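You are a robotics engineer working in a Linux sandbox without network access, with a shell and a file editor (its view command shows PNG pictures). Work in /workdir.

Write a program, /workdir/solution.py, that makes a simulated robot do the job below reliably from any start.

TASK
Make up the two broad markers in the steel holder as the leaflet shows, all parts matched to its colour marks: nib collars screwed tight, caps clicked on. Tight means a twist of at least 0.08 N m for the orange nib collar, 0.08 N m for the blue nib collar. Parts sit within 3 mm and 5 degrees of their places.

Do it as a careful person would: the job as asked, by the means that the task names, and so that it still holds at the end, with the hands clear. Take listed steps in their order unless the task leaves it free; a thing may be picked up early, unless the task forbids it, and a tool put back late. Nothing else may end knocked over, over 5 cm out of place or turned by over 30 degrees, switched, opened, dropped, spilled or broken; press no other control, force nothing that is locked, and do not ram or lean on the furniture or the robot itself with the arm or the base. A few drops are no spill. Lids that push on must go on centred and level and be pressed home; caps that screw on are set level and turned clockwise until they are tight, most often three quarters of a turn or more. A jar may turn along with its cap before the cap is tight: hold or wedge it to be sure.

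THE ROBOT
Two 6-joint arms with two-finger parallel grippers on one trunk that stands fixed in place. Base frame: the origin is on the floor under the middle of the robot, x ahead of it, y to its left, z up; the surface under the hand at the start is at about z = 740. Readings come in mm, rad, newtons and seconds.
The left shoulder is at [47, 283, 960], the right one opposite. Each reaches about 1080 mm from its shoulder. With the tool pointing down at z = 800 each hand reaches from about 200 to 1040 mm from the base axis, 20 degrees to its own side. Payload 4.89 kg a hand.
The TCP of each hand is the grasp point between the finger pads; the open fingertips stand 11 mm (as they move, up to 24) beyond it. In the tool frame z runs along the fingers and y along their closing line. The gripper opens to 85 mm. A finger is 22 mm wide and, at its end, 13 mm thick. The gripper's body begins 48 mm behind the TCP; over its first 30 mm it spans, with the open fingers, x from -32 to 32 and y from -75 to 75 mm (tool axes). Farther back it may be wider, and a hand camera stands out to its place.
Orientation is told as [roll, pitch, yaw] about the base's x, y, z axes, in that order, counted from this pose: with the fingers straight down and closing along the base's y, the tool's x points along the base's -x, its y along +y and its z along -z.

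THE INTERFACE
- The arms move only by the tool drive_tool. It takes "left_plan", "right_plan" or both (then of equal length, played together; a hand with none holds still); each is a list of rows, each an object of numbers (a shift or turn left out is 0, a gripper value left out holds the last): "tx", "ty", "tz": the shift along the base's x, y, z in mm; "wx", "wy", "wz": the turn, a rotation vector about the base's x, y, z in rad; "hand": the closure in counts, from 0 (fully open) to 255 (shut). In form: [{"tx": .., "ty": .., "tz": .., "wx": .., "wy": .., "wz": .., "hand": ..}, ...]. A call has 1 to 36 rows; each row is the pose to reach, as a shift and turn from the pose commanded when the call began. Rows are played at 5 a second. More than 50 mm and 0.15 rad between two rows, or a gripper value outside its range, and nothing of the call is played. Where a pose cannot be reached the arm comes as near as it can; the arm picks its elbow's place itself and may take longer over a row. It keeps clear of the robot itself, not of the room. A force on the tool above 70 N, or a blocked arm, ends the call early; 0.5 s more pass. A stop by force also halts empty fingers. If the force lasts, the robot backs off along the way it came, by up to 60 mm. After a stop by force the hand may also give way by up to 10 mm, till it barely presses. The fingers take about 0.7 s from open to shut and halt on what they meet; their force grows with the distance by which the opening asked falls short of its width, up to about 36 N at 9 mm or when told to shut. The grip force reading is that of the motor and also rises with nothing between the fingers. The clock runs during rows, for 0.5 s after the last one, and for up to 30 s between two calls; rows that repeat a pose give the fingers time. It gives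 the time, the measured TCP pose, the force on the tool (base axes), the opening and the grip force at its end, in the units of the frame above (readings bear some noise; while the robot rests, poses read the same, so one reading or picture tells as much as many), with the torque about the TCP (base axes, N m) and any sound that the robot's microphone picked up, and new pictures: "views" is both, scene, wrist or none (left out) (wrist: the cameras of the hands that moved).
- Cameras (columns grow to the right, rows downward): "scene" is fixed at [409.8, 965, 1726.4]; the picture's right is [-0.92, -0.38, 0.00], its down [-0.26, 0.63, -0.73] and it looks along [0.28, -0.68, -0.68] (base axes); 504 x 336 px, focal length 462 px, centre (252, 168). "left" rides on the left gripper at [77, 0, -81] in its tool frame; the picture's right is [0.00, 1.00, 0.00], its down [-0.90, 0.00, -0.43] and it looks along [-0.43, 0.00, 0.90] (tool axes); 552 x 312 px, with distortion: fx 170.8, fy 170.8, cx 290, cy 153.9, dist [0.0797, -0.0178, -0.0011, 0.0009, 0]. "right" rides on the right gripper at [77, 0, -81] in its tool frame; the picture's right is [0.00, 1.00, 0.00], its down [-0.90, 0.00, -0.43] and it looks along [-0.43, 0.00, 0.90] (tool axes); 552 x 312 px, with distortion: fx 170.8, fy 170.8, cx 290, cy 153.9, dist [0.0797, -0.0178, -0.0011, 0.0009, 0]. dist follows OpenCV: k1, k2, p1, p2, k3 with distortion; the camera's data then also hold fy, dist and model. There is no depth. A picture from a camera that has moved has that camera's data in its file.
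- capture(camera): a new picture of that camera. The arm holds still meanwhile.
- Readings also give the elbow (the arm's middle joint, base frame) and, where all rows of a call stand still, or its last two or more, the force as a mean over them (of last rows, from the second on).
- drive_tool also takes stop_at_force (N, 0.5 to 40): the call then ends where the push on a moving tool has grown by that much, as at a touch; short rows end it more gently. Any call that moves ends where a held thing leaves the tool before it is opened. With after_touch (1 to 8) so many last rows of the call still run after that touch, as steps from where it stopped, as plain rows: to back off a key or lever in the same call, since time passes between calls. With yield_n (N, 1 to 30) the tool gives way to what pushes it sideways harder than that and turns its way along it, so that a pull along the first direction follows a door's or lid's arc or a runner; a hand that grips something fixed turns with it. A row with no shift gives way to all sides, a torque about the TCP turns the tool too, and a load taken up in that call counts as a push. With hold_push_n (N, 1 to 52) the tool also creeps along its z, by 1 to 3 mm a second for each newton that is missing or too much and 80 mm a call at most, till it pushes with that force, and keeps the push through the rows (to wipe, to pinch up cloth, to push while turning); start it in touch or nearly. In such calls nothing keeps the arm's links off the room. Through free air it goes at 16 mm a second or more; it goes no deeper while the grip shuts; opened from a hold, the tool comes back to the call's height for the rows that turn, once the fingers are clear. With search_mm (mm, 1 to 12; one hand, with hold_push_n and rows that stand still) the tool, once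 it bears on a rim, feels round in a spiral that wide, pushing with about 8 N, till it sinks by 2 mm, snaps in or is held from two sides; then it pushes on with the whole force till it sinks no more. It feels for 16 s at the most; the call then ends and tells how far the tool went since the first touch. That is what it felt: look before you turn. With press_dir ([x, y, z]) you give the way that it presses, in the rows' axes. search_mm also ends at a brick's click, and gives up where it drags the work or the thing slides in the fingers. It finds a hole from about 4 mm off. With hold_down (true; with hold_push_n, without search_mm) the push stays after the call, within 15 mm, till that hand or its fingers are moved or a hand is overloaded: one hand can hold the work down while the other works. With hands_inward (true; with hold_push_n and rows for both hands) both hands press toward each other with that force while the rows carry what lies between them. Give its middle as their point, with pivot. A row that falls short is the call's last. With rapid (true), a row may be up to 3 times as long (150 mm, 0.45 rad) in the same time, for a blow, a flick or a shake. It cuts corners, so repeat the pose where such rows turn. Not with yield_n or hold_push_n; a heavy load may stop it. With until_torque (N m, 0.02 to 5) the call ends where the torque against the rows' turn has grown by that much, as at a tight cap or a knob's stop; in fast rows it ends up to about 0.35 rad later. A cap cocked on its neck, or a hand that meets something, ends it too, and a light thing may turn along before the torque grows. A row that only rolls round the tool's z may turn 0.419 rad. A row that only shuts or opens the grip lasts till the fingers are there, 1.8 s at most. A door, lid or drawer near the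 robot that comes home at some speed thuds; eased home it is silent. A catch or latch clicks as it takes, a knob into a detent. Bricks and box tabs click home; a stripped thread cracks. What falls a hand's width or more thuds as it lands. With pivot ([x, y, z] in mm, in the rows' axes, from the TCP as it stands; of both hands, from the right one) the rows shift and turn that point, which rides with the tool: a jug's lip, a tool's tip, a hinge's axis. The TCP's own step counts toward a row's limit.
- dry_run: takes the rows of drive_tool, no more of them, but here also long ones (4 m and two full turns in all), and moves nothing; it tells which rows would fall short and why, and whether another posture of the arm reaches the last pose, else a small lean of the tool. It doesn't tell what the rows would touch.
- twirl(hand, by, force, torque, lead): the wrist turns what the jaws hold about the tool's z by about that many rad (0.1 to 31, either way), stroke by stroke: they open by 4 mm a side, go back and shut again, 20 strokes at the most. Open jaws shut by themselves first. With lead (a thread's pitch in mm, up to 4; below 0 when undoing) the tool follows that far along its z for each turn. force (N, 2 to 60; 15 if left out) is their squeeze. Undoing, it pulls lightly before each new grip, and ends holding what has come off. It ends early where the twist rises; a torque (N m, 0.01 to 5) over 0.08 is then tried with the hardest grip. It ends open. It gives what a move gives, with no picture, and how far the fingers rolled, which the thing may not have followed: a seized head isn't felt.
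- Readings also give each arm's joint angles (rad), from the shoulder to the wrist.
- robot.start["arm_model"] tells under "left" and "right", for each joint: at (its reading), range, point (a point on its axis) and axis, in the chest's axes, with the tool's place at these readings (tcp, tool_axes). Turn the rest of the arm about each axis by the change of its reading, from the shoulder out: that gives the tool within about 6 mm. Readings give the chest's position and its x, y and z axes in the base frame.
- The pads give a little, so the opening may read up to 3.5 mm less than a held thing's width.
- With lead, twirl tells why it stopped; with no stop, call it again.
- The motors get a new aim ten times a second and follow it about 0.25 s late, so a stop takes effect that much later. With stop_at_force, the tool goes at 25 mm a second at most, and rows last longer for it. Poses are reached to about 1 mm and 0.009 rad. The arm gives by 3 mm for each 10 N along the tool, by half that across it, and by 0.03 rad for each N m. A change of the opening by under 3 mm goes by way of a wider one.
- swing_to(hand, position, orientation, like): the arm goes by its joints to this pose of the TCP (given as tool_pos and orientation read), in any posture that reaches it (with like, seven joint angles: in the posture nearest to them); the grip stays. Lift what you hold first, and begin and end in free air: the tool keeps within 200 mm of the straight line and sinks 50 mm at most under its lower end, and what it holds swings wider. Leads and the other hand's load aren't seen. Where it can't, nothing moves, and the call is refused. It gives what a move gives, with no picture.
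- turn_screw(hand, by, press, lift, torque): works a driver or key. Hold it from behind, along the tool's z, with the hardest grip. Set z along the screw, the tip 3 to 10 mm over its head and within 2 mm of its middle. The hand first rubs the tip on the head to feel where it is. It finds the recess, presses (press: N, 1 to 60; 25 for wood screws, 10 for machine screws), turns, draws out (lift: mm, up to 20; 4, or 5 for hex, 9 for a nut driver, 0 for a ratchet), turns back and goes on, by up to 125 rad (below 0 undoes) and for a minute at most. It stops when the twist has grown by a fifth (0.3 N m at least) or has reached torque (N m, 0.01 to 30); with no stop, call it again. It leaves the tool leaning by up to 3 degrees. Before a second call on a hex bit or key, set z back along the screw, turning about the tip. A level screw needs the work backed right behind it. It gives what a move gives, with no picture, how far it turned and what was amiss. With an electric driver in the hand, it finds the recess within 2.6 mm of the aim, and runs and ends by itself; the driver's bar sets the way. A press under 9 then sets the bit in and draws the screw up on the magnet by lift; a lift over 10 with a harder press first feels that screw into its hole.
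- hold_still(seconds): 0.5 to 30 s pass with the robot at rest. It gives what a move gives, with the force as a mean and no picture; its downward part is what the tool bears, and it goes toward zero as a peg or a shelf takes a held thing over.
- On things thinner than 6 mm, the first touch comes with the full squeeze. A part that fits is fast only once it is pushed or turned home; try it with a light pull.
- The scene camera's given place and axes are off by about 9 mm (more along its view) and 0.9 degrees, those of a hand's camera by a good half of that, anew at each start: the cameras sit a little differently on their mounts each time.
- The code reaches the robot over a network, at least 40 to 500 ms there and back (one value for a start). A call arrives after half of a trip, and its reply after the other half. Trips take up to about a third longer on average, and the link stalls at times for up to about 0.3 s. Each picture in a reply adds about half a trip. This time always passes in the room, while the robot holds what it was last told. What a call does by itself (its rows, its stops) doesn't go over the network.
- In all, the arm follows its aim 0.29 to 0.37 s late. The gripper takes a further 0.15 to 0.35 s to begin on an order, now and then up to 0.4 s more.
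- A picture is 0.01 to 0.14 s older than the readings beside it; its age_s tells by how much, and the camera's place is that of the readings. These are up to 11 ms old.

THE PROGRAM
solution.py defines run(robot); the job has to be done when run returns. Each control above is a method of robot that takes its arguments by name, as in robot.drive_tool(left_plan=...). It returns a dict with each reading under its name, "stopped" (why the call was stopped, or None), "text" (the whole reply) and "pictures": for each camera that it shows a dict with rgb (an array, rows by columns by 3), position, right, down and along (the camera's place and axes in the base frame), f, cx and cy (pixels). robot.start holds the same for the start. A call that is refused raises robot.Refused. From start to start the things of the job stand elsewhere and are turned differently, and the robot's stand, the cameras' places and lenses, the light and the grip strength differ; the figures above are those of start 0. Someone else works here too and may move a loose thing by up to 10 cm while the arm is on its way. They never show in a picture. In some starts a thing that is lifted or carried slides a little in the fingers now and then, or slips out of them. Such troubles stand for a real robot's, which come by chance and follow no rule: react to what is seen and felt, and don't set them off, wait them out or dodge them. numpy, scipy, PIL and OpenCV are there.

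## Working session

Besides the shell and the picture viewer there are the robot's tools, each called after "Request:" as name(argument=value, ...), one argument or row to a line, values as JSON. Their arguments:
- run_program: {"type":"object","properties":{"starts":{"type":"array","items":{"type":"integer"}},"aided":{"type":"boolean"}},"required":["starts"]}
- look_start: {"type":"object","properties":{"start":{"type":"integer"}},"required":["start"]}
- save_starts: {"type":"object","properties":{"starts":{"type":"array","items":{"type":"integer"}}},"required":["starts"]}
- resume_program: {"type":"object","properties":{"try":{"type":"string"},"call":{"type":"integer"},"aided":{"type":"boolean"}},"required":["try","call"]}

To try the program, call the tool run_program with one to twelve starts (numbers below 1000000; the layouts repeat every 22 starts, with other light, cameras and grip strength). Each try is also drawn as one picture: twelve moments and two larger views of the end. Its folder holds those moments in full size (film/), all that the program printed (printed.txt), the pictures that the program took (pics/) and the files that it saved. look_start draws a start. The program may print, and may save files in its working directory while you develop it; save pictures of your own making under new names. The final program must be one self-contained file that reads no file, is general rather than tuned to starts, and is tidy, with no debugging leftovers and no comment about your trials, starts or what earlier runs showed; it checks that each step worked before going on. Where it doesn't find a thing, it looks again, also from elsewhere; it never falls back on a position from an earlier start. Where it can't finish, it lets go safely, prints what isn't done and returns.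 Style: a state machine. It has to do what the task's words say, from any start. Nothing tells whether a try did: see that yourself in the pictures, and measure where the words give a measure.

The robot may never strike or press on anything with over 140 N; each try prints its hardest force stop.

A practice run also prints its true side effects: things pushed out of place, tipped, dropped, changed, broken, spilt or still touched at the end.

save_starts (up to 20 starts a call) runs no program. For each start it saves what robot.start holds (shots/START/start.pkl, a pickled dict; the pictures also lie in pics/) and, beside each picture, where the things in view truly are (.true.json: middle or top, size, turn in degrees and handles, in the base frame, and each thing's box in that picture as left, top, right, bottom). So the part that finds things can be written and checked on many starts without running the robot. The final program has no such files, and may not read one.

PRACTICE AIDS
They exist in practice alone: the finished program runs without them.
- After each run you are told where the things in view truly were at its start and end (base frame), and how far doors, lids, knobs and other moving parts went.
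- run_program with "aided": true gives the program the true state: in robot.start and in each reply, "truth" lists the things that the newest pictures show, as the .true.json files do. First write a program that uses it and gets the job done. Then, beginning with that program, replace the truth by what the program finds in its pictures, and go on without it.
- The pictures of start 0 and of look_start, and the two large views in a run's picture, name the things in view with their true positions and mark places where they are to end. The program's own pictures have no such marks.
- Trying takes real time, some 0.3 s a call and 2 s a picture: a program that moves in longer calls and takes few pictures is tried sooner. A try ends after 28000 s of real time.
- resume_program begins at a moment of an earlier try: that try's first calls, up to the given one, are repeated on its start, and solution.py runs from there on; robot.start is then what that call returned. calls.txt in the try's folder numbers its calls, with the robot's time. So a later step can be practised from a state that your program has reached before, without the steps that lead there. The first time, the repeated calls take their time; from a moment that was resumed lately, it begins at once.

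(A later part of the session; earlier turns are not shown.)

```bash
cd /workdir; cat src/i_job.py
```

```text
# ---------------------------------------------------------------- the job

SWEEP = [(720, 230), (880, 200), (880, -200), (720, -230), (700, 0), (760, 460), (760, -460), (1000, 0)]
CALIBRATION_VIEWS = [(1.5, 0.8), (0, 0.7), (0, 1.3), (-1.4, 1.15), (-2.5, 1.15)]  # bearing and elevation
SEARCH_ORDER = ("cartridge", "barrel", "cap", "collar")
POKES = [(0, 0), (1.8, 0), (-1.8, 0), (0, 1.6), (0, -1.6), (3.6, 0), (-3.6, 0)]  # along the pads and across them
CLICK_FORCES = (16, 22, 28)
SEATED_WITHIN, PLAIN_END = 2.5, 0.12
PAD_MIDDLE = 12 * Z
# what may become of a held part: slides down, swings between the pads, and how much better that must fit
MISHAPS = [([0], [0], 0.0), (range(-3, 31, 3), [0], 0.04), (range(0, 31, 3), (-0.06, 0.06), 0.14),
           (range(0, 31, 3), np.arange(-6, 7) * 0.07, 0.3)]
SLIDE_HANDICAP = 0.003  # for each mm
TROUBLE_BUDGET, FAILURE_BUDGET = 30, 8


class Job:
    """The state machine. Each state is a method that does one step, checks it and returns the next state."""

    def __init__(self, robot):
        self.robot, self.scene = robot, Scene()
        self.crew = Crew(robot, self.scene)
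        self.planner = Planner(self.scene, self.crew.arms)
        self.part = self.leg = self.arm = None
        self.calibrated = False
        self.troubles = 0

    def run(self):
        state = self.survey
        while state:
            try:
                state = state()
            except (Trouble, self.robot.Refused) as trouble:
                print(f"{state.__name__}: {trouble}")
                self.troubles += 1
                state = self.after_trouble(state)
        undone = [str(part) for part in self.scene.parts if not part.done]
        print("not done: " + ", ".join(undone) if undone else "both markers are made up")

    def after_trouble(self, state):
        ending = {self.give_up: self.let_go, self.let_go: self.finish, self.finish: None}
        return ending.get(state, self.recover if self.troubles <= TROUBLE_BUDGET else self.give_up)

    # ------------------------------------------------------------ finding things

    def survey(self):
        """Looks over the table until the holder is found."""
        views = []
        for x, y in SWEEP:
            views.append(self.crew.look_at(np.array([x, y, TABLE_GUESS]), np.pi, 1.25, 360))
            self.scene.holder = spot_holder(views) if len(views) >= 4 else None
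            if self.scene.holder:
                return self.calibrate
        print("the holder is nowhere to be seen")
        return self.give_up

    def calibrate(self):
        """Views the holder from all round with each camera, to fix its place and the cameras' mounts."""
        holder = self.scene.holder
        for arm in sorted(self.crew.arms, key=lambda arm: arm.parked):
            for bearing, elevation in CALIBRATION_VIEWS:
                self.crew.look_at(holder.place[:3], np.pi + bearing * arm.sign, elevation, 225, [arm])
        views = self.scene.parts[0].views
        shares = fit_mounts(holder, views)[-2 * len(CALIBRATION_VIEWS):]
        if np.median(shares.reshape(2, -1), 1).min() < 0.45:
            self.scene.holder = None
            raise Trouble("the holder does not fit the pictures")
        self.calibrated = True
        for side in (0, 1, -1):
            if side:
                views = views + [self.crew.look_at(carry(holder.pose, (380, 150 * side, 60)), np.pi, 0.5, 520)]
            if self.scene.find_leaflet(views):
                break
        return self.locate

    def locate(self):
        """Finds the parts whose places are unknown, from new viewpoints as long as one is missing."""
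        for part in sorted(self.scene.missing(), key=lambda part: SEARCH_ORDER.index(part.kind)):
            if len(part.views) >= 2:
                self.scene.find_part(part, part.views)
        if not self.scene.missing():
            return self.choose
        part = self.scene.missing()[0]
        if part.searches == 3 and part in self.due():
            share, pose = self.scene.fit_in_seat(part, part.views)
            if share > 0.55:
                self.scene.set_in_seat(part, pose)
                return self.choose
        spots = [((x, y, TABLE_GUESS), np.pi, 1.3, 290) for x, y in SWEEP]
        if part.last_place is not None:
            spots = [((*part.last_place[:2], TABLE_GUESS), np.pi + bearing, 1.2, 290) for bearing in (0, 1.6, -1.6)] + spots
        if part.searches >= len(spots):
            print(f"the {part} is nowhere to be seen")
            return self.give_up
        part.searches += 1
        self.crew.look_at(*spots[part.searches - 1])
        return self.locate

    def examine(self):
        """Looks at a cap's ends until it is plain which of them is the open one."""
        cap, scene = self.part, self.scene
        ends = sorted([outward for outward in (cap.axis, -cap.axis) if outward[2] > -0.5], key=lambda outward: outward[0])
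        for swing, outward in itertools.product((0, 0.5, -0.5), ends):
            upward = outward[2] > 0.7
            self.crew.look_at(cap.middle, swing + (np.pi if upward else np.arctan2(*outward[1::-1])), 1.3 if upward else 0.7, 175)
            if scene.missing():
                return self.locate
            scene.refine(cap, cap.views, scene.solids([cap]))
            if abs(scene.open_end(cap)) > PLAIN_END:
                break
        if scene.open_end(cap) < 0:
            cap.pose = cap.pose @ frame(turn(X * np.pi), Z * cap.shape.height)
        cap.ends_known = True
        return self.choose

    # ------------------------------------------------------------ moving a part

    def choose(self):
        """Picks the next part in the leaflet's order and plans how to take it."""
        if self.scene.missing():
            return self.locate
        if not self.due():
            return self.finish
        for part in sorted(self.due(), key=lambda part: (not part.seated, part.failures)):
            self.part = part
            if part.failures > FAILURE_BUDGET:
                return self.give_up
            if part.seated:
                return self.inspect
            if part.kind == "cap" and not part.ends_known:
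                return self.examine
            if self.adopt(self.planner.plan(part)):
                return self.approach
        return self.make_room

    def due(self):
        """The parts that are still to do in the leaflet's present step."""
        waiting = [part for part in self.scene.parts if not part.done]
        return [part for part in waiting if part.kind == waiting[0].kind]

    def adopt(self, leg):
        if leg:
            self.leg, self.arm = leg, leg.arm
        return bool(leg)

    def make_room(self):
        """Moves a loose part out of the way of one that can't be taken: one that frees it, else the nearest."""
        blocked = self.part
        blocked.failures += 1
        others = [part for part in self.scene.parts if not part.seated and part is not blocked]
        nearest = sorted(others, key=lambda part: np.linalg.norm(part.middle - blocked.middle))[:3]
        for part in sorted(nearest, key=lambda part: self.planner.plan(blocked, ignoring=[part]) is None):
            if self.adopt(self.planner.plan(part, to_seat=False)):
                self.part = part
                return self.approach
        blocked.lose()
        raise Trouble(f"there is no way to take the {blocked}")

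    def approach(self):
        """Brings the open hand over the part and aims the grip by two close pictures."""
        arm, part, leg, scene = self.arm, self.part, self.leg, self.scene
        planned, views = part.pose, []
        back = -leg.take[:3, 2] if arm.reaches(shifted(leg.take, 40 * Z - 70 * leg.take[:3, 2])) else Z
        for distance in (70, 0):
            self.crew.hover(arm, shifted(leg.take, distance * back), part.shape.opening)
            views.append(self.crew.look(arm))
            if scene.missing():
                return self.locate
            if scene.refine(part, views, scene.solids([part])) < 0.45:
                part.lose()
                raise Trouble(f"the {part} does not fit the close picture")
            leg.take = line_up(leg.take, leg.grip, part.pose, part.shape.square)
        if part.kind == "cap" and part.ends_known and scene.open_end(part) < -PLAIN_END:
            part.ends_known = False
            raise Trouble(f"the {part} lies the other way round")
        for other in scene.parts:
            if other is not part and not other.seated and np.linalg.norm(other.middle - part.middle) < 130:
                scene.refine(other, other.views, scene.solids([other]))
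        spheres = hand_spheres(part.shape.opening, part.shape.width)
        if apart(planned, part.pose)[0] > 10 or arm.clearance(leg.take[None], spheres, scene.solids([part]))[0] < 1.2:
            raise Trouble(f"the planned grip no longer suits the {part}")
        return self.grasp

    def grasp(self):
        """Lowers the fingers round the part and shuts them."""
        arm, part, take = self.arm, self.part, self.leg.take
        arm.settle(shifted(take, Z * (arm.aim[2, 3] - take[2, 3])), 1.5)
        if arm.feel(take, 5):
            part.lose()
            raise Trouble(f"the hand touched something on the way down to the {part}")
        arm.settle(take)
        arm.set_fingers(0)
        if abs(arm.gap - part.shape.width) > 3.5:
            gap = arm.gap
            arm.set_fingers(part.shape.opening)
            part.lose()
            raise Trouble(f"the fingers shut to {gap:.0f} mm instead of on the {part}")
        grip = inverse(arm.pose) @ part.pose
        arm.grip = line_up(np.eye(4), grip, between_pads(grip, part.shape), part.shape.square) @ grip
        arm.held, arm.snapped = part, False
        return self.transfer

    def see_grip(self, view, drops, swings):
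        """Fits the held part to a picture, trying slides and swings; returns the share that fits, and the grip."""
        across, grip = view.tool[:3, 1], self.arm.grip
        guesses = [shifted(view.tool @ turned(grip, Y * swing, PAD_MIDDLE), -drop * Z) for drop in drops for swing in swings]
        share, pose = best_fit(self.part, guesses, [view], (0.2, 1, 4, 0, 0.05 * any(swings), 0), solids=self.scene.fixtures(),
                               axes=np.c_[np.cross(across, Z), across, Z], grip_point=carry(view.tool, PAD_MIDDLE))
        return share, inverse(view.tool) @ pose

    def update_grip(self, view):
        """Checks how the part lies in the fingers; returns how far it has slid."""
        old, corners, best = self.arm.grip, self.part.shape.corners, (-1.0, None, None)
        for drops, swings, handicap in MISHAPS:
            if best[0] + handicap < 0.85:
                share, grip = self.see_grip(view, drops, swings)
                unslid = shifted(old, Y * np.clip(grip[1, 3] - old[1, 3], -1.5, 1.5))
                slide = np.linalg.norm(carry(grip, corners) - carry(unslid, corners), axis=1).max()
                best = max(best, (share - handicap - SLIDE_HANDICAP * slide, slide, grip if slide > 2.0 else unslid), key=lambda fit: fit[0])
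        _, slide, self.arm.grip = best
        self.part.pose = view.tool @ self.arm.grip
        return slide

    def destination(self):
        """The tool's pose for letting go, and how far above it the part may first touch."""
        part, rest = self.part, self.leg.rest
        if rest is None:
            goal = self.scene.release_pose(part)
            entry = part.shape.entry + self.scene.seat(part)[2, 3] - goal[2, 3]
        else:
            goal, entry = rest, max(self.scene.level(rest[:3, 3]) - rest[2, 3], 0)
        return line_up(self.leg.leave, self.arm.grip, goal, part.shape.square), entry

    def transfer(self):
        """Carries the part near its destination, where one picture shows both the grip and the seat."""
        arm, part, scene = self.arm, self.part, self.scene
        target, entry = self.destination()
        above = shifted(target, Z * (entry + 25))
        self.crew.hover(arm, self.crew.vantage(arm, above) if self.leg.rest is None else above)
        view = self.crew.look(arm)
        if self.update_grip(view) > 4:
            print(f"the {part} has slid in the fingers")
            if not self.adopt(part in self.due() and self.planner.plan(part) or self.planner.plan(part, to_seat=False)):
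                raise Trouble(f"the {part} can't be put down as it is held")
        if self.leg.rest is None:
            found = scene.track_holder(view)
            if part.kind != "barrel":
                found |= scene.track_barrel(part.colour, [view])
            if not found and (part.failures > 1 or scene.holder.shown(view) > 0.3):
                return self.seek_holder
        return self.lower

    def seek_holder(self):
        """Looks for the holder from above and from either side."""
        for bearing in (0, 0.9, -0.9):
            view = self.crew.look_at(self.scene.holder.place[:3], np.pi + bearing, 1.1, 280, [self.arm])
            if self.scene.track_holder(view, reach=40):
                return self.lower
        raise Trouble("the holder is not seen where it was")

    def lower(self):
        """Lowers the part by feel. Where it lands on a rim, it feels round for the opening.

        A cartridge would swing in the fingers if rubbed on the rim, so it is set down again a little aside."""
        arm, part, to_seat = self.arm, self.part, self.leg.rest is None
        target, entry = self.destination()
        floor, play = (self.scene.seat(part), part.shape.play) if to_seat else (self.leg.rest, 5.0)
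        slender = part.kind == "cartridge"
        bottom, above = target[2, 3] - (0 if slender and to_seat else 4), shifted(target, Z * (entry + 4))
        self.crew.travel(arm, shifted(target, Z * (entry + 25)))
        if arm.feel(above, 4):
            if slender:
                arm.grip = inverse(arm.pose) @ shifted(arm.pose @ arm.grip, Z * (target[2, 3] + entry - arm.pose[2, 3]))
            raise Trouble(f"the {part} touched something too soon")
        for attempt, aside in enumerate([(0, 0)] if entry == 0 else POKES if slender else [(0, 0)] * 2):
            if slender or attempt == 0:
                if attempt:
                    arm.move([shifted(arm.aim, Z * (above[2, 3] - arm.aim[2, 3]))], speed=0.2)
                arm.settle(shifted(above, np.c_[np.cross(target[:3, 1], Z), target[:3, 1]] @ aside), 0.45, arm.grip[:3, 3])
            else:
                arm.push(10, search_mm=4)
            if arm.aim[2, 3] > bottom:
                arm.feel(shifted(arm.aim, Z * (bottom - arm.aim[2, 3])), 4, speed=0.055)
            arm.relieve()
            part.pose = arm.pose @ arm.grip
            if part.pose[2, 3] - floor[2, 3] < play or arm.snapped:
                return self.click if to_seat and part.kind == "cap" else self.release
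        raise Trouble(f"the {part} stopped {part.pose[2, 3] - floor[2, 3]:.0f} mm too high")

    def click(self):
        """Pushes the cap home, harder and harder, until it is heard to snap."""
        for force in CLICK_FORCES:
            if not self.arm.snapped:
                self.arm.push(force)
        return self.release

    def release(self):
        arm, part = self.arm, self.part
        arm.set_fingers(part.shape.opening)
        part.views, part.seated = [], self.leg.rest is None
        if not part.seated:
            part.pose = self.scene.rested(part)
        part.fastened = part.kind in ("barrel", "cartridge") or part.kind == "cap" and arm.snapped
        return self.inspect if part.seated else self.choose

    # ------------------------------------------------------------ making fast

    def inspect(self):
        """Measures how the part stands in its seat and decides whether it needs more work."""
        part, scene = self.part, self.scene
        middle = carry(scene.seat(part), Z * (part.shape.height - 25))
        outward, views = np.sign(middle[1] - scene.holder.place[1]), []
        for bearings in ((0, 0.9), (0.45, 1.6)):
            views += [self.crew.look_at(middle, np.pi - bearing * outward, 0.75, 185) for bearing in bearings]
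            share, pose = scene.fit_in_seat(part, views)
            if share > 0.55:
                break
        if share < 0.42:
            part.lose()
            raise Trouble(f"the {part} is not in its seat")
        scene.set_in_seat(part, pose)
        part.done = part.fastened and scene.over_seat(part) < SEATED_WITHIN
        if part.done:
            return self.choose
        part.failures += 1
        if part.failures > FAILURE_BUDGET:
            return self.give_up
        return self.screw if part.kind == "collar" else self.press

    def over_part(self, height, opening):
        """Brings a hand, pointing straight down, over the seated part; returns the pose at a height over its foot."""
        pose = tool_pose((*self.scene.seat(self.part)[:2, 3], self.part.pose[2, 3] + height))
        able = [arm for arm in self.crew.arms if arm.reaches(shifted(pose, Z * 70))]
        if not able:
            raise Trouble(f"no arm reaches the {self.part} from above")
        self.arm = min(able, key=lambda arm: arm.parked)
        self.crew.hover(self.arm, pose, opening)
        self.arm.settle(self.arm.aim)
        return pose

    def screw(self):
        """Turns the collar clockwise until the twist shows that it is tight. One that has jammed above its seat is undone."""
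        part = self.part
        pose = self.over_part(30, part.shape.opening)
        if self.arm.feel(pose, 5):
            raise Trouble(f"the hand touched something on the way down to the {part}")
        self.arm.settle(pose)
        turns = np.clip(self.scene.over_seat(part) / THREAD_PITCH + 0.75, 0.75, 4)
        part.fastened = self.arm.twirl(-1 if part.fastened else turns)
        self.arm.set_fingers(part.shape.opening)
        return self.inspect

    def press(self):
        """Presses the part home with the shut fingertips."""
        part = self.part
        pose = self.over_part(part.shape.height + fingertip(0), 1.0)
        self.arm.snapped = False
        self.arm.feel(shifted(pose, -4 * Z), 4)
        self.arm.push(CLICK_FORCES[-1] if part.kind == "cap" else 8)
        part.fastened = True
        return self.inspect

    # ------------------------------------------------------------ trouble and ending

    def recover(self):
        """Takes stock after a step that failed."""
        if not self.calibrated:
            return self.survey
        arm, part = self.arm, self.part
        if arm is None:
            return self.locate
        part.failures += 1
        if arm.held and arm.gap < 5:
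            part.pose = arm.pose @ arm.grip
            arm.set_fingers(part.shape.opening)
            over_seat = self.leg.rest is None and np.linalg.norm((part.pose - self.scene.seat(part))[:2, 3]) < 10
            if over_seat:
                return self.release
            part.lose()
        arm.relieve()
        if not arm.held:
            return self.choose
        if part.failures > FAILURE_BUDGET:
            return self.give_up
        if part.failures % 2 == 0:
            part.ends_known = False
            self.adopt(self.planner.plan(part, to_seat=False))
        return self.transfer

    def give_up(self):
        """Takes what a hand still holds to a free spot."""
        arm = self.arm
        if arm and arm.held and self.adopt(self.planner.plan(arm.held, to_seat=False)):
            self.crew.travel(arm, shifted(self.leg.leave, Z * 45))
        return self.let_go

    def let_go(self):
        """Sets it down on whatever is under it."""
        arm = self.arm
        if arm and arm.held:
            opening, arm.held = arm.held.shape.opening, None
            if arm.gap > 5:
                arm.feel(shifted(arm.aim, Z * (TABLE_GUESS - arm.aim[2, 3])), 4)
            arm.set_fingers(opening)
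        return self.finish

    def finish(self):
        for arm in sorted(self.crew.arms, key=lambda arm: arm is not self.arm):
            self.crew.park(arm)
        return None


def run(robot):
    Job(robot).run()
```

```bash
cd /workdir; cat src/a_head.py src/f_arm.py src/h_crew.py
```

```text
"""Make up two broad markers in the steel holder: barrels, cartridges, nib collars, caps.

The hand cameras calibrate themselves on the holder and find the parts by fitting their shapes.
A state machine then takes the parts one by one in the leaflet's order. Lengths are in mm and
angles in rad. Poses are 4x4 matrices; a part's frame has its origin at the foot and z along its axis.
"""
import functools
import itertools
from dataclasses import dataclass, field

import cv2
import numpy as np
from scipy.optimize import least_squares
from scipy.spatial import ConvexHull
from scipy.spatial.transform import Rotation

SIDES = {"left": 1, "right": -1}
COLOURS = ("orange", "blue")
KINDS = ("barrel", "cartridge", "collar", "cap")
X, Y, Z = np.eye(3)
TOOL_DOWN = np.diag([-1.0, 1.0, -1.0])
TABLE_GUESS = 740.0


class Trouble(Exception):
    """A step did not work; the state machine decides how to go on."""


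# ---------------------------------------------------------------- geometry

def unit(v):
    return v / np.linalg.norm(v, axis=-1, keepdims=True)


def turn(vector):
    return cv2.Rodrigues(np.asarray(vector, float))[0]


def turn_vector(rotation):
    return Rotation.from_matrix(rotation).as_rotvec()


def frame(rotation=np.eye(3), origin=(0, 0, 0)):
    pose = np.eye(4)
    pose[:3, :3], pose[:3, 3] = rotation, origin
    return pose


def inverse(pose):
    return frame(pose[:3, :3].T, -pose[:3, :3].T @ pose[:3, 3])


def carry(pose, points):
    return np.asarray(points, float) @ pose[:3, :3].T + pose[:3, 3]


def shifted(pose, shift):
    return frame(pose[:3, :3], pose[:3, 3] + shift)


def turned(pose, vector, pivot):
    rotation = turn(vector)
    return frame(rotation, pivot - rotation @ pivot) @ pose


def angle_between(a, b):
    return np.arctan2(np.linalg.norm(np.cross(a, b)), np.dot(a, b))


def turn_onto(a, b):
    """The shortest turn that takes direction a to direction b, as a rotation vector."""
    axis = np.cross(a, b)
    return axis / max(np.linalg.norm(axis), 1e-9) * angle_between(a, b)


def circle(radius, corners=24):
    angles = np.arange(corners) * 2 * np.pi / corners
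    return radius * np.c_[np.cos(angles), np.sin(angles)]


def rectangle(half_x, half_y, corner=0.0):
    """Corners of a rectangle, counter-clockwise, optionally cut off."""
    quarter = [(half_x, half_y - corner), (half_x - corner, half_y)] if corner else [(half_x, half_y)]
    quarter = np.array(quarter, float)
    half = np.vstack([quarter, quarter[::-1] * (-1, 1)])
    return np.vstack([half, -half])


def prism(outline, low, high, top_outline=None):
    top_outline = outline if top_outline is None else top_outline
    return np.vstack([np.c_[outline, np.full(len(outline), low)], np.c_[top_outline, np.full(len(outline), high)]])


def box_corners(low, high):
    return np.array(list(itertools.product(*zip(low, high))), float)


# ---------------------------------------------------------------- the arms

ROW_SHIFT, ROW_TURN, ROWS_PER_CALL = 42.0, 0.12, 34
ROLL_LIMIT, ROLL_RESERVE, REACH_RESERVE = 3.04, 0.05, 4.0
THREAD_PITCH, TIGHT_TORQUE, UNDO_TORQUE = 3.0, 0.18, 0.6


def tool_pose(position, yaw=0.0, lean=(0, 0, 0)):
    return frame(turn(lean) @ turn(Z * yaw) @ TOOL_DOWN, position)


def lean_and_yaw(tool):
    lean = turn_onto(-Z, tool[:3, 2])
    return lean, turn_vector(turn(-lean) @ tool[:3, :3] @ TOOL_DOWN)[2]


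def blend(start, end, share):
    rotation = turn(turn_vector(end[:3, :3] @ start[:3, :3].T) * share) @ start[:3, :3]
    return frame(rotation, start[:3, 3] + share * (end[:3, 3] - start[:3, 3]))


def apart(start, end):
    """The distance and the angle between two poses."""
    return np.linalg.norm(end[:3, 3] - start[:3, 3]), np.linalg.norm(turn_vector(end[:3, :3] @ start[:3, :3].T))


def paced(poses, speed=1.0):
    """One pose for each row along a chain of poses, starting and ending gently."""
    efforts = [max(shift / ROW_SHIFT, angle / ROW_TURN) + 1e-9 for shift, angle in map(apart, poses, poses[1:])]
    marks = np.r_[0, np.cumsum(efforts)]
    for count in itertools.count(1):
        rates = np.minimum(speed, np.minimum(0.4 * np.arange(1, count + 1), 0.2 * np.arange(count, 0, -1)))
        if rates.sum() >= marks[-1]:
            break
    places = np.interp(np.cumsum(rates) / rates.sum() * marks[-1], marks, np.arange(len(poses)))
    firsts = np.minimum(places.astype(int), len(poses) - 2)
    return [blend(poses[first], poses[first + 1], place - first) for first, place in zip(firsts, places)]


def arched(heights):
    """The lowest profile over the given heights that has no dips."""
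    heights = np.maximum(heights, np.maximum(np.r_[heights[1:], heights[-1]], np.r_[heights[0], heights[:-1]]))
    return np.minimum(np.maximum.accumulate(heights), np.maximum.accumulate(heights[::-1])[::-1])


class Arm:
    """One arm: its readings, its geometry and its moves."""

    def __init__(self, robot, side):
        self.robot, self.side, self.sign, self.camera = robot, side, SIDES[side], Camera()
        start, model = robot.start, robot.start["arm_model"][side]
        chest = frame(np.array(start["chest axes"]).T, start["chest position"])
        self.shoulder, _, _, elbow, forearm_end, knuckle, _ = carry(chest, model["point"])
        tcp, across, along = carry(chest, model["tcp"]), chest[:3, :3] @ model["axis"][1], chest[:3, :3] @ model["tool_axes"][2]
        self.hand_length = (tcp - knuckle) @ along
        self.wrist_length = np.linalg.norm(tcp - self.hand_length * along - knuckle)
        self.offset = (knuckle - self.shoulder) @ across
        self.upper, self.lower = (np.linalg.norm(np.cross(link, across)) for link in (elbow - self.shoulder, forearm_end - elbow))
        self.mount, self.bias = None, np.eye(4)
        self.held, self.grip, self.snapped = None, None, False
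        self.read(start)
        self.aim = self.pose
        self.home = tool_pose((520, 470 * self.sign, 1010))

    def read(self, reply):
        rotation = Rotation.from_euler("xyz", reply[self.side + "_orientation"]).as_matrix() @ TOOL_DOWN
        self.reading = frame(rotation, reply[self.side + "_tool_pos"])
        self.force, self.gap = np.array(reply[self.side + "_force"]), reply[self.side + "_finger_gap"]
        self.snapped |= any(line.startswith("heard") and "snap" in line for line in reply["text"].splitlines())
        return reply

    @property
    def pose(self):
        return self.reading @ self.bias

    def view(self, reply=None):
        """A picture of the hand camera. Its place tells the tool's pose more finely than the readings do."""
        reply = self.read(reply) if reply else self.send([np.eye(4)], relative=True, views="wrist")
        picture = reply["pictures"][self.side]
        if self.mount is None:
            self.mount = inverse(self.reading) @ camera_pose(picture)
        self.bias = inverse(self.reading) @ camera_pose(picture) @ inverse(self.mount)
        view = View(picture, self.camera, self.pose, self.gap)
        if self.held:
            self.held.pose = view.tool @ self.grip
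            view.paint_out(view.free, self.held)
        return view

    @property
    def parked(self):
        return apart(self.aim, self.home)[0] < 30

    def spheres(self, opening=None):
        """Spheres in the tool's frame that cover the hand and what it holds."""
        gaps = (self.gap, self.gap if opening is None else opening)
        points = carry(self.grip, np.r_[self.held.shape.corners, self.held.shape.points[::3]]) if self.held else np.zeros((0, 3))
        return np.r_[hand_spheres(max(gaps), min(gaps)), np.c_[points, np.full(len(points), 5.0)]]

    def posture(self, tools):
        """For an array of tool poses: the reach to spare, the last joint's angle, and spheres round the links."""
        along = tools[..., :3, 2]
        wrist = tools[..., :3, 3] - self.hand_length * along
        x, y, _ = np.moveaxis(wrist - self.shoulder, -1, 0)
        heading = np.arctan2(y, x) - np.arcsin(np.clip(self.offset / np.hypot(x, y), -1, 1))
        across = np.stack([-np.sin(heading), np.cos(heading), 0 * heading], -1)
        link = np.cross(along, across)
        singular = np.linalg.norm(link, axis=-1) < 0.35
        link = unit(link + 1e-9)
        knuckle = wrist - self.wrist_length * link
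        end = knuckle - self.offset * across
        span = np.linalg.norm(end - self.shoulder, axis=-1, keepdims=True)
        outward = (end - self.shoulder) / span
        forward = (self.upper ** 2 - self.lower ** 2 + span ** 2) / (2 * span)
        elbow = self.shoulder + forward * outward + np.sqrt(np.maximum(self.upper ** 2 - forward ** 2, 0)) * np.cross(outward, across)
        centres = [wrist + 70 * along, wrist, wrist - 40 * along, (wrist + knuckle) / 2, knuckle, knuckle - 30 * link, (knuckle + end) / 2]
        centres += [end + share * (elbow - end) for share in np.arange(6) / 8]
        spare = np.where(singular, -1.0, self.upper + self.lower - REACH_RESERVE - span[..., 0])
        roll = np.arctan2((tools[..., :3, 1] * link).sum(-1), -(tools[..., :3, 0] * link).sum(-1))
        return spare, roll, np.stack(centres, -2)

    def reaches(self, tools):
        spare, roll, _ = self.posture(tools)
        return (spare > 0) & (np.abs(roll) < ROLL_LIMIT - ROLL_RESERVE)

    def row(self, start, pose):
        move = np.r_[pose[:3, 3] - start[:3, 3], turn_vector(pose[:3, :3] @ start[:3, :3].T)]
        return dict(zip(("tx", "ty", "tz", "wx", "wy", "wz"), map(float, move)))

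    def send(self, poses, opening=None, relative=False, **options):
        """One call of drive_tool. Relative poses are corrections that leave the aim as it is."""
        rows = [self.row(np.eye(4) if relative else self.aim, pose) for pose in poses]
        if opening is not None:
            rows[0]["hand"] = int(np.clip((85.2 - opening) / 0.3347, 0, 255))
        reply = self.read(self.robot.drive_tool(**{self.side + "_plan": rows}, **options))
        if reply["stopped"] or "hold_push_n" in options or "out of reach" in reply["text"]:
            self.aim = self.pose
        elif not relative:
            self.aim = poses[-1]
        if self.held and self.gap < 5:
            raise Trouble(f"the {self.held} left the fingers")
        return reply

    def follow(self, poses, opening=None, **options):
        """Plays one pose per row, in as many calls as it takes; returns why it was stopped, if it was."""
        while poses:
            within = [apart(self.aim, pose)[1] < 1.9 for pose in poses[:ROWS_PER_CALL]]
            count = within.index(False) if False in within else len(within)
            reply = self.send(poses[:count] + poses[count - 1:count], opening, **options)
            if reply["stopped"] or "out of reach" in reply["text"]:
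                return reply["stopped"] or "out of reach"
            poses = poses[count:]
        return None

    def move(self, *legs, opening=None, speed=1.0):
        """Moves along chains of poses, slowing down between one chain and the next."""
        poses, start = [], self.aim
        for leg in legs:
            poses += paced([start, *leg], speed)
            start = poses[-1]
        stopped = self.follow(poses, opening)
        if stopped:
            raise Trouble(f"the {self.side} arm was stopped: {stopped}")

    def feel(self, target, force, speed=0.12):
        """Moves straight to a pose until something resists; tells whether it touched."""
        return bool(self.follow(paced([self.aim, target], speed), stop_at_force=force))

    def settle(self, target, within=1.0, point=(0, 0, 0)):
        """Goes slowly to a pose near by and corrects by the readings until a point on the tool is in place."""
        if apart(self.aim, target)[0] > 0.5 or apart(self.aim, target)[1] > 0.005:
            self.move([target], speed=0.25)
        for attempt in range(7):
            error, angle = carry(target, point) - carry(self.pose, point), apart(self.pose, target)[1]
            if np.linalg.norm(error * (1, 1, 0.5)) < within + 0.1 * attempt and angle < 0.015:
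                break
            rotation = turn_vector(target[:3, :3] @ self.pose[:3, :3].T) * (angle > 0.008)
            shift = error - np.cross(rotation, target[:3, :3] @ point)
            self.send([frame(turn(0.6 * rotation), 0.6 * shift)], relative=True)

    def relieve(self):
        """Gives way upward and sideways until the tool no longer presses on anything."""
        for _ in range(4):
            force = np.r_[self.force[:2], max(self.force[2], 0)]
            if np.linalg.norm(force) < 2.5:
                break
            self.send([frame(origin=np.clip(force * (0.15, 0.15, 0.3), -3, 8))] * 3, relative=True)
        self.aim = self.pose

    def push(self, force, **options):
        """Presses straight down with a force, then backs off till it barely touches."""
        self.send([np.eye(4)] * 5, relative=True, hold_push_n=force, press_dir=[0, 0, -1], **options)
        self.relieve()

    def twirl(self, turns):
        """Screws down what is between the fingers, or undoes it; tells whether it became tight."""
        torque, lead = (TIGHT_TORQUE, THREAD_PITCH) if turns > 0 else (UNDO_TORQUE, -THREAD_PITCH)
        reply = self.read(self.robot.twirl(hand=self.side, by=float(2 * np.pi * turns), force=20, torque=torque, lead=lead))
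        self.aim = self.pose
        return turns > 0 and "rose to the torque" in reply["text"]

    def set_fingers(self, opening):
        self.held = None
        self.send([np.eye(4)], opening, relative=True)

    def routes(self, goal, solids, spheres, margin=16.0):
        """Chains of poses that lead over the solids from the present place to the goal's, the direct one first.

        A held part is kept as low as the solids allow."""
        (lean, yaw), (last_lean, last_yaw) = lean_and_yaw(self.aim), lean_and_yaw(goal)
        swing = (last_yaw - yaw + np.pi) % (2 * np.pi) - np.pi
        start, end = self.aim[:3, 3], goal[:3, 3]
        run, nest = end - start, np.array([690.0, 230.0 * self.sign, max(start[2], end[2])])
        ways = [[(start + run / 2, 0.5)], [(nest, 0.0), (nest, 1.0)]]  # points on the way, and the share of the turn made there
        ways += [[(start + share * run + bulge * np.cross(run, Z), share)] for bulge in (0.25, -0.25, 0.55, -0.55) for share in (0.3, 0.7)]
        for way, whole_swing in itertools.product(ways, (swing, swing - 2 * np.pi * np.sign(swing))[:1 + (abs(swing) > 0.5)]):
            keys = np.array([(*point, share) for point, share in [(start, 0.0), *way, (end, 1.0)]])
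            angle, steps = abs(whole_swing) + np.linalg.norm(last_lean - lean), []
            for first, last in zip(keys, keys[1:]):
                count = 2 + int(max(np.linalg.norm((last - first)[:3]) / 15, angle * (last - first)[3] / 0.1))
                steps += list(np.linspace(first, last, count))
            poses = np.array([tool_pose(step[:3], yaw + step[3] * whole_swing, lean + step[3] * (last_lean - lean)) for step in steps])
            if self.held:
                poses[:, 2, 3] = min(start[2], end[2])
            poses[:, 2, 3] = arched(poses[:, 2, 3] + self.lifts(poses, spheres, solids, margin))
            spare, roll, _ = self.posture(poses)
            if spare.min() > -2 and np.abs(roll[1:]).max() < ROLL_LIMIT and np.abs(np.diff(roll)).max() < 1:
                yield list(poses)

    def body(self, tools, spheres):
        """Centres and radii of the spheres of the hand and the links at each of the tool poses."""
        links = self.posture(tools)[2]
        hand = spheres[:, :3] @ np.swapaxes(tools[:, :3, :3], 1, 2) + tools[:, None, :3, 3]
        return np.concatenate([hand, links], 1), np.r_[spheres[:, 3], np.full(links.shape[1], 52.0)]

    def lifts(self, tools, spheres, solids, margin):
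        """How far each of the tool poses must be raised to pass over the solids."""
        centres, radii = self.body(tools, spheres)
        return np.max([(solid.cover(centres, radii + margin) - centres[..., 2]).max(1) for solid in solids], 0, initial=0)

    def clearance(self, tools, spheres, solids):
        """The least distance between the arm and the solids at each of the tool poses, up to 30 mm."""
        centres, radii = self.body(tools, spheres)
        least, lowest = np.full(len(tools), 30.0), (centres[..., 2] - radii).min(0)
        for solid in solids:
            low = lowest < solid.top + 30
            if low.any():
                least = np.minimum(least, (solid.distance(centres[:, low]) - radii[low]).min(1))
        return least


# ---------------------------------------------------------------- moving about and looking

BLANKET = Solid(np.zeros(3), 0.0, (3000, 3000), TABLE_GUESS + 110)  # covers whatever may stand unseen on the table
VIEW_LEANS = [0 * X] + [size * turn(Z * k * np.pi / 4) @ X for size in (0.35, 0.7) for k in range(8)]
VIEW_TURNS = np.array([tool_pose((0, 0, 0), k * np.pi / 8, lean) for k in range(16) for lean in VIEW_LEANS])
CARRY_SPEED = 0.4


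class Crew:
    """Both arms at the table. One moves at a time, and each picture keeps the scene up to date."""

    def __init__(self, robot, scene):
        self.scene, self.arms = scene, [Arm(robot, side) for side in SIDES]
        for arm in self.arms:
            scene.take_in(arm.view(robot.start))

    def obstacles(self, arm):
        if self.scene.holder is None:
            return [BLANKET]
        return self.scene.solids([arm.held]) + [BLANKET] * bool(self.scene.missing())

    def travel(self, arm, goal, opening=None):
        """Parks the other arm, then takes this one up, across and down to a pose."""
        for other in self.arms:
            if other is not arm:
                self.park(other)
        self.fly(arm, goal, opening)

    def park(self, arm):
        if not arm.parked:
            self.fly(arm, arm.home)

    def fly(self, arm, goal, opening=None):
        """Takes the first free way, or with a part in the hand the one that keeps it lowest, and slowly."""
        chains = arm.routes(goal, self.obstacles(arm), arm.spheres(opening))
        chain = min(chains, key=lambda chain: self.hazard(arm, chain), default=None) if arm.held else next(chains, None)
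        if chain is None:
            raise Trouble(f"the {arm.side} arm finds no free way")
        if apart(arm.aim, chain[0])[0] > 2:
            arm.move(chain[:1], speed=0.25)
        arm.move(chain[1:], [goal], opening=opening, speed=CARRY_SPEED if arm.held else 1.0)

    def hazard(self, arm, chain):
        """How high over the table, and how near its front edge, a chain of poses carries the held part."""
        x, _, z = np.array([carry(pose @ arm.grip, arm.held.shape.corners).min(0) for pose in chain[1:]]).T
        steps = [shift / ROW_SHIFT + angle / ROW_TURN for shift, angle in map(apart, chain, chain[1:])]
        return np.dot(z - TABLE_GUESS + np.maximum(self.scene.holder.place[0] - 60 - x, 0), steps)

    def hover(self, arm, pose, opening=None):
        """Takes the hand to the lowest place over a pose where it is clear of everything."""
        spheres = arm.spheres() if opening is None else hand_spheres(opening, opening)
        lift = arm.lifts(pose[None], spheres, self.obstacles(arm), 10.0)[0]
        self.travel(arm, shifted(pose, Z * lift), opening)

    def vantage(self, arm, pose):
        """A place beside a pose, low and within reach, where the held part leaves the view of what is under it free."""
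        away = -40 * unit(pose[:3, 0] * (1, 1, 0) - 1e-6 * X)
        places = np.array([shifted(pose, turn(Z * angle) @ away) for angle in (0, 0.7, -0.7, 1.4, -1.4)] + [pose])
        lifts = arm.lifts(places, arm.spheres(), self.obstacles(arm), 16.0)
        places[:, 2, 3] += lifts
        return places[np.argmin(lifts + (0, 12, 12, 24, 24, 36) + 1000 * ~arm.reaches(places))]

    def look(self, arm):
        view = arm.view()
        self.scene.take_in(view, arm.held)
        return view

    def look_at(self, point, bearing, elevation, distance, arms=None):
        """Takes a picture of a point from the given direction, or from as near to that as an arm gets."""
        wanted = point + distance * turn(Z * bearing) @ turn(-Y * elevation) @ X
        options = []
        for arm, retreat in itertools.product(arms or self.arms, range(0, 241, 30)):
            eye = wanted + retreat * unit(arm.shoulder + (300, 0, 150) - wanted)
            cameras, tools = VIEW_TURNS @ arm.mount, VIEW_TURNS.copy()
            tools[:, :3, 3] = eye - cameras[:, :3, 3]
            sight = unit(point - eye) @ cameras[:, :3, :3]
            spare, roll, _ = arm.posture(tools)
            costs = (sight[:, 0] / 0.4) ** 2 + ((sight[:, 1] + 0.1) / 0.25) ** 2 + 4 * (1 + tools[:, 2, 2]) + 0.1 * roll ** 2
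            costs += retreat / 20 + arm.parked + np.abs(eye[1] - arm.shoulder[1]) / 200
            usable = np.flatnonzero((spare > 10) & (np.abs(roll) < ROLL_LIMIT - 4 * ROLL_RESERVE) & (sight[:, 2] > 0.7))
            options += [(costs[k], arm, tools[k]) for k in usable[np.argsort(costs[usable])[:12]]]
        for _, arm, tool in sorted(options, key=lambda option: option[0]):
            spheres, solids = arm.spheres(), self.obstacles(arm)
            if arm.clearance(tool[None], spheres, solids)[0] > 18 and any(arm.routes(tool, solids, spheres)):
                self.travel(arm, tool)
                return self.look(arm)
        raise Trouble("no arm can look there")
```

```bash
cd /workdir; cat src/g_plan.py; cat dev_hook.py; cat build.sh lg.sh final_truth.py
```

```text
# ---------------------------------------------------------------- planning

LEAST_CLEARANCE, STEEPEST_LEAN, LEG_COST = 2.4, np.radians(92), 4.0


@functools.cache
def grips_for(kind):
    """Ways to hold a kind of part across its axis: its poses in the tool's frame, and a cost for each."""
    shape = SHAPES[kind]
    tip, stations = fingertip(shape.width), np.arange(shape.hold[0] + 0.5, shape.hold[1], 1.0)
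    grips, costs = [], []
    for degrees in range(-165, 181, 15):
        rotation = turn(Y * np.radians(180 - degrees))
        depths = (0,) if degrees % 180 == 0 else (-5, -2, 1, 4, 7, 10, 14, 19)
        for depth, height in itertools.product(depths, np.arange(shape.hold[0] - 2, shape.hold[1] + 3, 5 if depths[0] else 2)):
            grip = frame(rotation, Z * (tip - depth) - rotation @ Z * height)
            line = carry(grip, stations[:, None] * Z)
            inside = np.min([11 - np.abs(line[:, 0]), tip - line[:, 2], line[:, 2] - tip + 37], 0)
            surface = carry(grip, shape.points)
            crowded = any(((surface > np.add(low, -4)) & (surface < np.add(high, 4))).all(1).any() for low, high in BODY_BOXES)
            length, bite = (inside > 0).sum(), inside.max()
            if length >= 7 and bite > 2 and not crowded:
                grips.append(grip)
                costs.append((max(24 - length, 0) / 9) ** 2 + (max(8 - bite, 0) / 4) ** 2)
    return np.array(grips), np.array(costs)


def line_up(tool, grip, pose, square):
    """The tool pose near the given one at which a part held with this grip lies in the pose."""
    held = tool @ grip
    rotation = turn(turn_onto(held[:3, 2], pose[:3, 2])) @ held[:3, :3]
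    if square:
        spin = np.arctan2(*(rotation[:, 0] @ pose[:3, :3])[1::-1])
        rotation = rotation @ turn(-Z * ((spin + np.pi / 4) % (np.pi / 2) - np.pi / 4))
    return frame(rotation, pose[:3, 3]) @ inverse(grip)


def between_pads(grip, shape):
    """The nearest grip that flat pads allow: the part's axis lies in the plane midway between them."""
    rotation = turn(Y * np.arctan2(grip[0, 2], grip[2, 2]))
    return frame(rotation, carry(grip, shape.middle) * (1, 0, 1) - rotation @ shape.middle)


class Site:
    """A pose of a part, with the cost for each arm and grip to take it there or leave it there.

    Costs start as lower bounds; the clearance is added only for the grips that the search asks about."""

    def __init__(self, pose, shape, grips, arms, solids, lift, rolls=(0,)):
        self.pose, self.arms, self.solids = pose, arms, solids
        self.spheres = hand_spheres(shape.opening, shape.width)
        if shape.square:
            spins = np.arange(4) * np.pi / 2
        elif abs(pose[2, 2]) > 0.99:
            spins = np.arange(24) * np.pi / 12
        else:
            spins = np.arctan2(pose[2, 1], pose[2, 0]) + np.r_[rolls, np.add(rolls, np.pi)]
        self.tools = np.array([pose @ frame(turn(Z * spin)) for spin in spins]) @ np.linalg.inv(grips)[:, None]
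        lean = np.arccos(np.clip(-self.tools[..., 2, 2], -1, 1))
        tips = self.tools[..., 2, 3] + fingertip(shape.width) * self.tools[..., 2, 2] - 11 * np.abs(self.tools[..., 2, 0])
        slant = np.abs(self.tools[..., 2, 1])
        middle = carry(pose, shape.middle)
        floor = max((solid.top for solid in solids if solid.aside(middle) < 0 and solid.top < pose[2, 3] + 1), default=0)
        usable = (lean < STEEPEST_LEAN) & (slant < 0.26 + max(rolls)) & (tips > floor + LEAST_CLEARANCE)
        raised = self.tools.copy()
        raised[..., 2, 3] += lift
        self.costs = []
        for arm in arms:
            spare, roll, _ = arm.posture(self.tools)
            spare = np.minimum(spare, arm.posture(raised)[0])
            cost = (lean / 0.8) ** 2 + 8 * slant + (np.maximum(25 - spare, 0) / 20) ** 2 + 0.05 * roll ** 2 + np.maximum(np.abs(roll) - 2.3, 0) * 2
            self.costs.append(np.where(usable & (spare > 0) & (np.abs(roll) < ROLL_LIMIT - ROLL_RESERVE), cost, np.inf))
        self.costs = np.array(self.costs)
        self.least, self.checked = self.costs.min(2), np.zeros((len(arms), len(grips)), bool)

    def check(self, arm, grip):
        costs = self.costs[arm, grip]
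        possible = np.isfinite(costs)
        clearance = self.arms[arm].clearance(self.tools[grip, possible], self.spheres, self.solids)
        costs[possible] += np.where(clearance > LEAST_CLEARANCE, 3 / np.maximum(clearance - 1.4, 1), np.inf)
        self.least[arm, grip], self.checked[arm, grip] = costs.min(), True

    def tool(self, arm, grip):
        return self.tools[grip, self.costs[arm, grip].argmin()]


@dataclass
class Leg:
    """One move of a part from where it is to its seat, or to a resting place on the way."""
    arm: Arm
    grip: np.ndarray
    take: np.ndarray
    leave: np.ndarray
    rest: np.ndarray
    cost: float


def cheapest_chain(first, rests, last, grip_costs):
    """The cheapest way from the first site to the last by up to two rests, as (cost, hops).

    Each hop is an arm, a grip and the site that it leads to. With no last site any rest will do."""
    tables = np.array([site.least for site in rests]).reshape(-1, *first.least.shape)
    onward = [last.least if last else tables.min(0, initial=np.inf)]
    choices = [None if last else tables.argmin(0)]
    for _ in range(2 if rests and last else 0):
        totals = tables + (tables + onward[-1] + grip_costs + LEG_COST).min((1, 2))[:, None, None]
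        onward.append(totals.min(0))
        choices.append(totals.argmin(0))
    totals = [(first.least + table + grip_costs).min() for table in onward]
    hops, site = [], first
    for level in range(int(np.argmin(totals)), -1, -1):
        arm, grip = np.unravel_index((site.least + onward[level] + grip_costs).argmin(), site.least.shape)
        site = last if choices[level] is None else rests[choices[level][arm, grip]]
        hops.append((arm, grip, site))
    return min(totals), hops


class Planner:
    """Chooses the arm, the grip and, where one grip won't do, the resting places for a part."""

    def __init__(self, scene, arms):
        self.scene, self.arms = scene, arms

    def resting_poses(self, part):
        scene, shape = self.scene, part.shape
        places = itertools.product(range(-45, 131, 15), [y for y in range(-330, 331, 15) if not 178 < abs(y) < 285])
        places = carry(scene.holder.pose, [(x, y, 0) for x, y in places])
        places[:, 2] = scene.level(places)
        room = np.min([solid.aside(places) for solid in scene.solids([part])[2:]], 0)
        poses = scene.slots() if part.kind == "cartridge" else []
        poses = [pose for pose in poses if all(other is part or other.pose is None or apart(other.pose, pose)[0] > 20 for other in scene.parts)]
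        for arm in self.arms:
            merit = np.minimum(room, 110) - 0.2 * np.linalg.norm(places[:, :2] - (700, 170 * arm.sign), axis=1)
            merit += scene.random.exponential(10.0 * max(part.failures - 1, 0), len(places))
            place = places[np.where(room > shape.height / 2 + 12, merit, -np.inf).argmax()]
            stands = [] if part.kind == "cartridge" else [(0, 0), (np.pi / 4, 0)][:1 + shape.square]
            for yaw, lean in stands + [(yaw, np.pi / 2) for yaw in np.arange(8) * np.pi / 4]:
                rotation = turn(Z * yaw) @ turn(Y * lean)
                poses.append(frame(rotation, place + (shape.width / 2 * Z - rotation @ shape.middle if lean else 0)))
        return poses

    def plan(self, part, to_seat=True, ignoring=()):
        """The next leg for a part that rests somewhere or is in a hand, or None."""
        shape, solids = part.shape, self.scene.solids([part, *ignoring])
        grips, grip_costs = grips_for(part.kind)
        grip_costs = grip_costs + self.scene.random.exponential(2.0 * max(part.failures - 1, 0), len(grips))  # no rut after failures
        holding = next((arm for arm in self.arms if arm.held is part), None)
        if holding:
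            grips, grip_costs = np.r_[[between_pads(holding.grip, shape)], grips], np.r_[0, grip_costs]
        first = Site(part.pose, shape, grips, self.arms, solids, 70, rolls=(0, 0.2, -0.2, 0.4, -0.4))
        if holding:
            first.least[:], first.checked[:] = np.inf, True
            first.least[self.arms.index(holding), 0] = 0
        last = Site(self.scene.release_pose(part), shape, grips, self.arms, self.scene.round_seat(part), shape.entry + 30) if to_seat else None
        cost, hops = self.search(first, [], last, grip_costs) if last else (np.inf, [])
        if cost > LEG_COST + 3:
            poses = [pose for pose in self.resting_poses(part) if to_seat or holding or apart(pose, part.pose)[0] > 90]
            rests = [Site(pose, shape, grips, self.arms, solids, 70) for pose in poses]
            cost, hops = self.search(first, rests, last, grip_costs)
        if not np.isfinite(cost):
            return None
        arm, grip, site = hops[0]
        return Leg(self.arms[arm], grips[grip], first.tool(arm, grip), site.tool(arm, grip), None if site is last else site.pose, cost)

    @staticmethod
    def search(first, rests, last, grip_costs):
        while True:
            cost, hops = cheapest_chain(first, rests, last, grip_costs)
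            starts = [first] + [site for _, _, site in hops]
            pending = [(site, arm, grip) for start, (arm, grip, end) in zip(starts, hops) for site in (start, end) if not site.checked[arm, grip]]
            if not pending or not np.isfinite(cost):
                return cost, hops
            for site, arm, grip in pending:
                if not site.checked[arm, grip]:
                    site.check(arm, grip)


# ================================================================ development wrapper
import pickle, time, traceback, builtins
np.set_printoptions(precision=1, suppress=True, linewidth=200)
_NAMES = {'barrel': 'marker barrel', 'cartridge': 'ink cartridge', 'collar': 'nib collar', 'cap': 'broad marker cap'}
_LOG = []
def log(*a):
    _LOG.append(' '.join(map(str, a)))
def print(*a):
    log('>>>', *a); builtins.print(*a)
class _Spy:
    def __init__(s, robot):
        s.robot, s.Refused, s.start, s.rec, s.truth, s.clock, s.n, s.pics = robot, robot.Refused, robot.start, [], {}, 0, 0, 0
        s.note(robot.start)
    def note(s, r):
        s.clock = r.get('clock', s.clock)
        for t in r.get('truth') or []:
            s.truth[t['name']] = dict(t, call=s.n)
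        c = dict(r)
        s.pics += len(r.get('pictures') or {})
        c['pictures'] = {k: dict(p, rgb=None) for k, p in (r.get('pictures') or {}).items()}
        s.rec.append(c)
    def __getattr__(s, name):
        def call(**kw):
            try:
                r = getattr(s.robot, name)(**kw)
            except s.Refused as e:
                s.rec.append(str(e)); log('   REFUSED', e); raise
            s.n += 1
            s.note(r); s.rec[-1]['kw'] = kw
            side = kw.get('hand') or ('left' if 'left_plan' in kw else 'right')
            extra = [l for l in r['text'].split('\n') if not any(k in l for k in ('_tool_pos', '_orientation', '_force', '_moment', '_gap', '_joint', '_elbow', 'chest', 'clock', 'joints allow', 'mean force', 'picture', '.png', 'camera'))]
            opts = {k[:6]: v for k, v in kw.items() if 'plan' not in k and k not in ('press_dir', 'hand')}
            log('    #%d' % s.n, name[:5], side[0], len(kw.get(side + '_plan', [])), opts or '', np.array(r[side + '_tool_pos']), 'f', np.array(r[side + '_force']), 'gap', r[side + '_finger_gap'], ' | '.join(extra).replace('the force on the tool changed by as much as was asked', 'touch').replace('tool went since the first touch', 'went').split('; the commanded pose')[0][:200], ('pic %d' % s.pics) if r.get('pictures') else '')
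            return r
        return call
def _desc(leg):
    f = lambda T: 'lean %.0f az %.0f yaw %.0f z %.0f' % (np.degrees(np.linalg.norm(lean_and_yaw(T)[0])), np.degrees(np.arctan2(T[1, 2], T[0, 2])) if T[2, 2] > -.999 else 0, np.degrees(lean_and_yaw(T)[1]), T[2, 3])
    return '%s cost %.1f take[%s] leave[%s] %s' % (leg.arm.side, leg.cost, f(leg.take), f(leg.leave), 'SEAT' if leg.rest is None else 'rest %s ax %s' % (leg.rest[:3, 3].round(), leg.rest[:3, 2].round(1)))
def _watch(cls, name, fmt):
    old = getattr(cls, name) if cls else globals()[name]
    def new(*a, **k):
        r = old(*a, **k)
        t = fmt(r, *a, **k)
        if t: log('      .' + name, t)
        return r
    setattr(cls, name, new) if cls else globals().__setitem__(name, new)
_watch(None, 'fit_mounts', lambda r, h, v: '%s place %s' % ((r * 100).round().astype(int), h.place * (1, 1, 1, 57.3)))
_watch(Scene, 'presence', lambda r, s, p, v: r < 0.7 and '%s %.2f' % (p, r))
_watch(Scene, 'track_holder', lambda r, s, *v, **k: '%s %s' % (r, s.holder.place * (1, 1, 1, 57.3)))
_watch(Scene, 'open_end', lambda r, s, p: '%.2f' % r)
_watch(Scene, 'fit_in_seat', lambda r, s, p, v: '%.2f over %.1f at %s' % (r[0], r[1][2, 3] - s.seat(p)[2, 3], r[1][:3, 3]))
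_watch(None, 'best_fit', lambda r, p, poses, *a, **k: len(poses) > 1 and 'n=%d share %.2f' % (len(poses), r[0]))
_watch(Job, 'see_grip', lambda r, j, v, g, *a: '%.2f middle %s pitch %.1f' % (r[0], carry(r[1], j.part.shape.middle), np.degrees(np.arctan2(r[1][0, 2], -r[1][2, 2]))))
_watch(Job, 'adopt', lambda r, j, leg: _desc(leg) if leg else 'none')
_watch(Scene, 'refine', lambda r, s, p, *a: p in s.parts and '%s %.2f %s' % (p, r, p.middle))
_watch(Scene, 'find_part', lambda r, s, p, v: '%s views %d %s' % (p, len(v), None if p.pose is None else (p.middle, p.axis)))
_watch(Job, 'update_grip', lambda r, j, v: '%.1f grip %s' % (r, carry(j.arm.grip, j.part.shape.middle)))
_watch(Scene, 'track_barrel', lambda r, s, c, v: '%s %s' % (r, s.part(c, 'barrel').pose[:3, 3]))
def _wrap(name):
    old = getattr(Job, name)
    def state(job):
        spy = job.robot
        log('[%.0fs cpu %.0f]' % (spy.clock, time.process_time()), name.upper(), job.part or '')
        try:
            return old(job)
        finally:
            for p in job.scene.parts if name in ('locate',) else [job.part] if job.part and name != 'choose' else []:
                t = spy.truth.get(p.colour + ' ' + _NAMES[p.kind])
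                if t and p.pose is not None:
                    log('      =', p, 'belief-truth', p.middle - t['centre'], 'tilt %.0f/%s' % (np.degrees(angle_between(p.axis, Z)), t['tilt']), 'age', spy.n - t['call'])
            if job.arm and name != 'choose': log('      = aim-pose', job.arm.aim[:3, 3] - job.arm.pose[:3, 3])
    state.__name__ = name
    setattr(Job, name, state)
for _n in 'survey calibrate locate examine choose make_room approach grasp transfer seek_holder let_go lower click release inspect screw press recover give_up finish'.split():
    if hasattr(Job, _n): _wrap(_n)
def run(robot):
    spy = _Spy(robot)
    try:
        Job(spy).run()
    except Exception:
        print(traceback.format_exc()[-900:])
    finally:
        builtins.print('clock %.0f calls %d pics %d cpu %.0f' % (spy.clock, spy.n, spy.pics, time.process_time()))
        open('log.txt', 'w').write('\n'.join(_LOG) + '\n')
        if type(robot).__name__ != 'Replay': pickle.dump(spy.rec, open('rec.pkl', 'wb'))
#!/bin/bash
# ./build.sh        -> lib.py, and solution.py with the development wrapper
# ./build.sh final  -> solution.py without it
cd /workdir; cat src/[a-y]_*.py > lib.py
if [ "$1" = final ]; then cp lib.py solution.py; else cat lib.py dev_hook.py > solution.py; fi
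python3 -c "import solution"
#!/bin/bash
# lg.sh RUN FROM_PATTERN N : condensed log
awk -v pat="$2" -v N="${3:-100}" '$0~pat{p=1} p{print}' /workdir/runs/$1*/log.txt | grep -v "aim-pose\|presence\|age [1-9]\|CHOOSE\|views'" | grep -v "^    #[0-9]* drive . [0-9]*  \[.*gap [0-9.]*  $" | sed -e 's/^ *//' -e 's/stopped in row//; s/ hand)//; s/belief-truth/b-t/' | cut -c1-190 | head -${3:-100}
import pickle,glob,sys,numpy as np
for d in sorted(glob.glob(f'/workdir/runs/{sys.argv[1]}*')):
    rec=pickle.load(open(d+'/rec.pkl','rb'));T={}
    for r in rec:
        if not isinstance(r,str):
            for t in r.get('truth') or []: T[t['name']]=t
    h=np.array(T['steel marker holder']['centre'])
    print(d[-7:],' '.join('%s%s%s'%(n[0]+n.split()[-1][:3],(np.array(t['centre'])-h*(1,1,0)).round().astype(int),'t%d'%t['tilt'] if t['tilt']>1 else '') for n,t in sorted(T.items()) if n.split()[0] in('orange','blue')))
```

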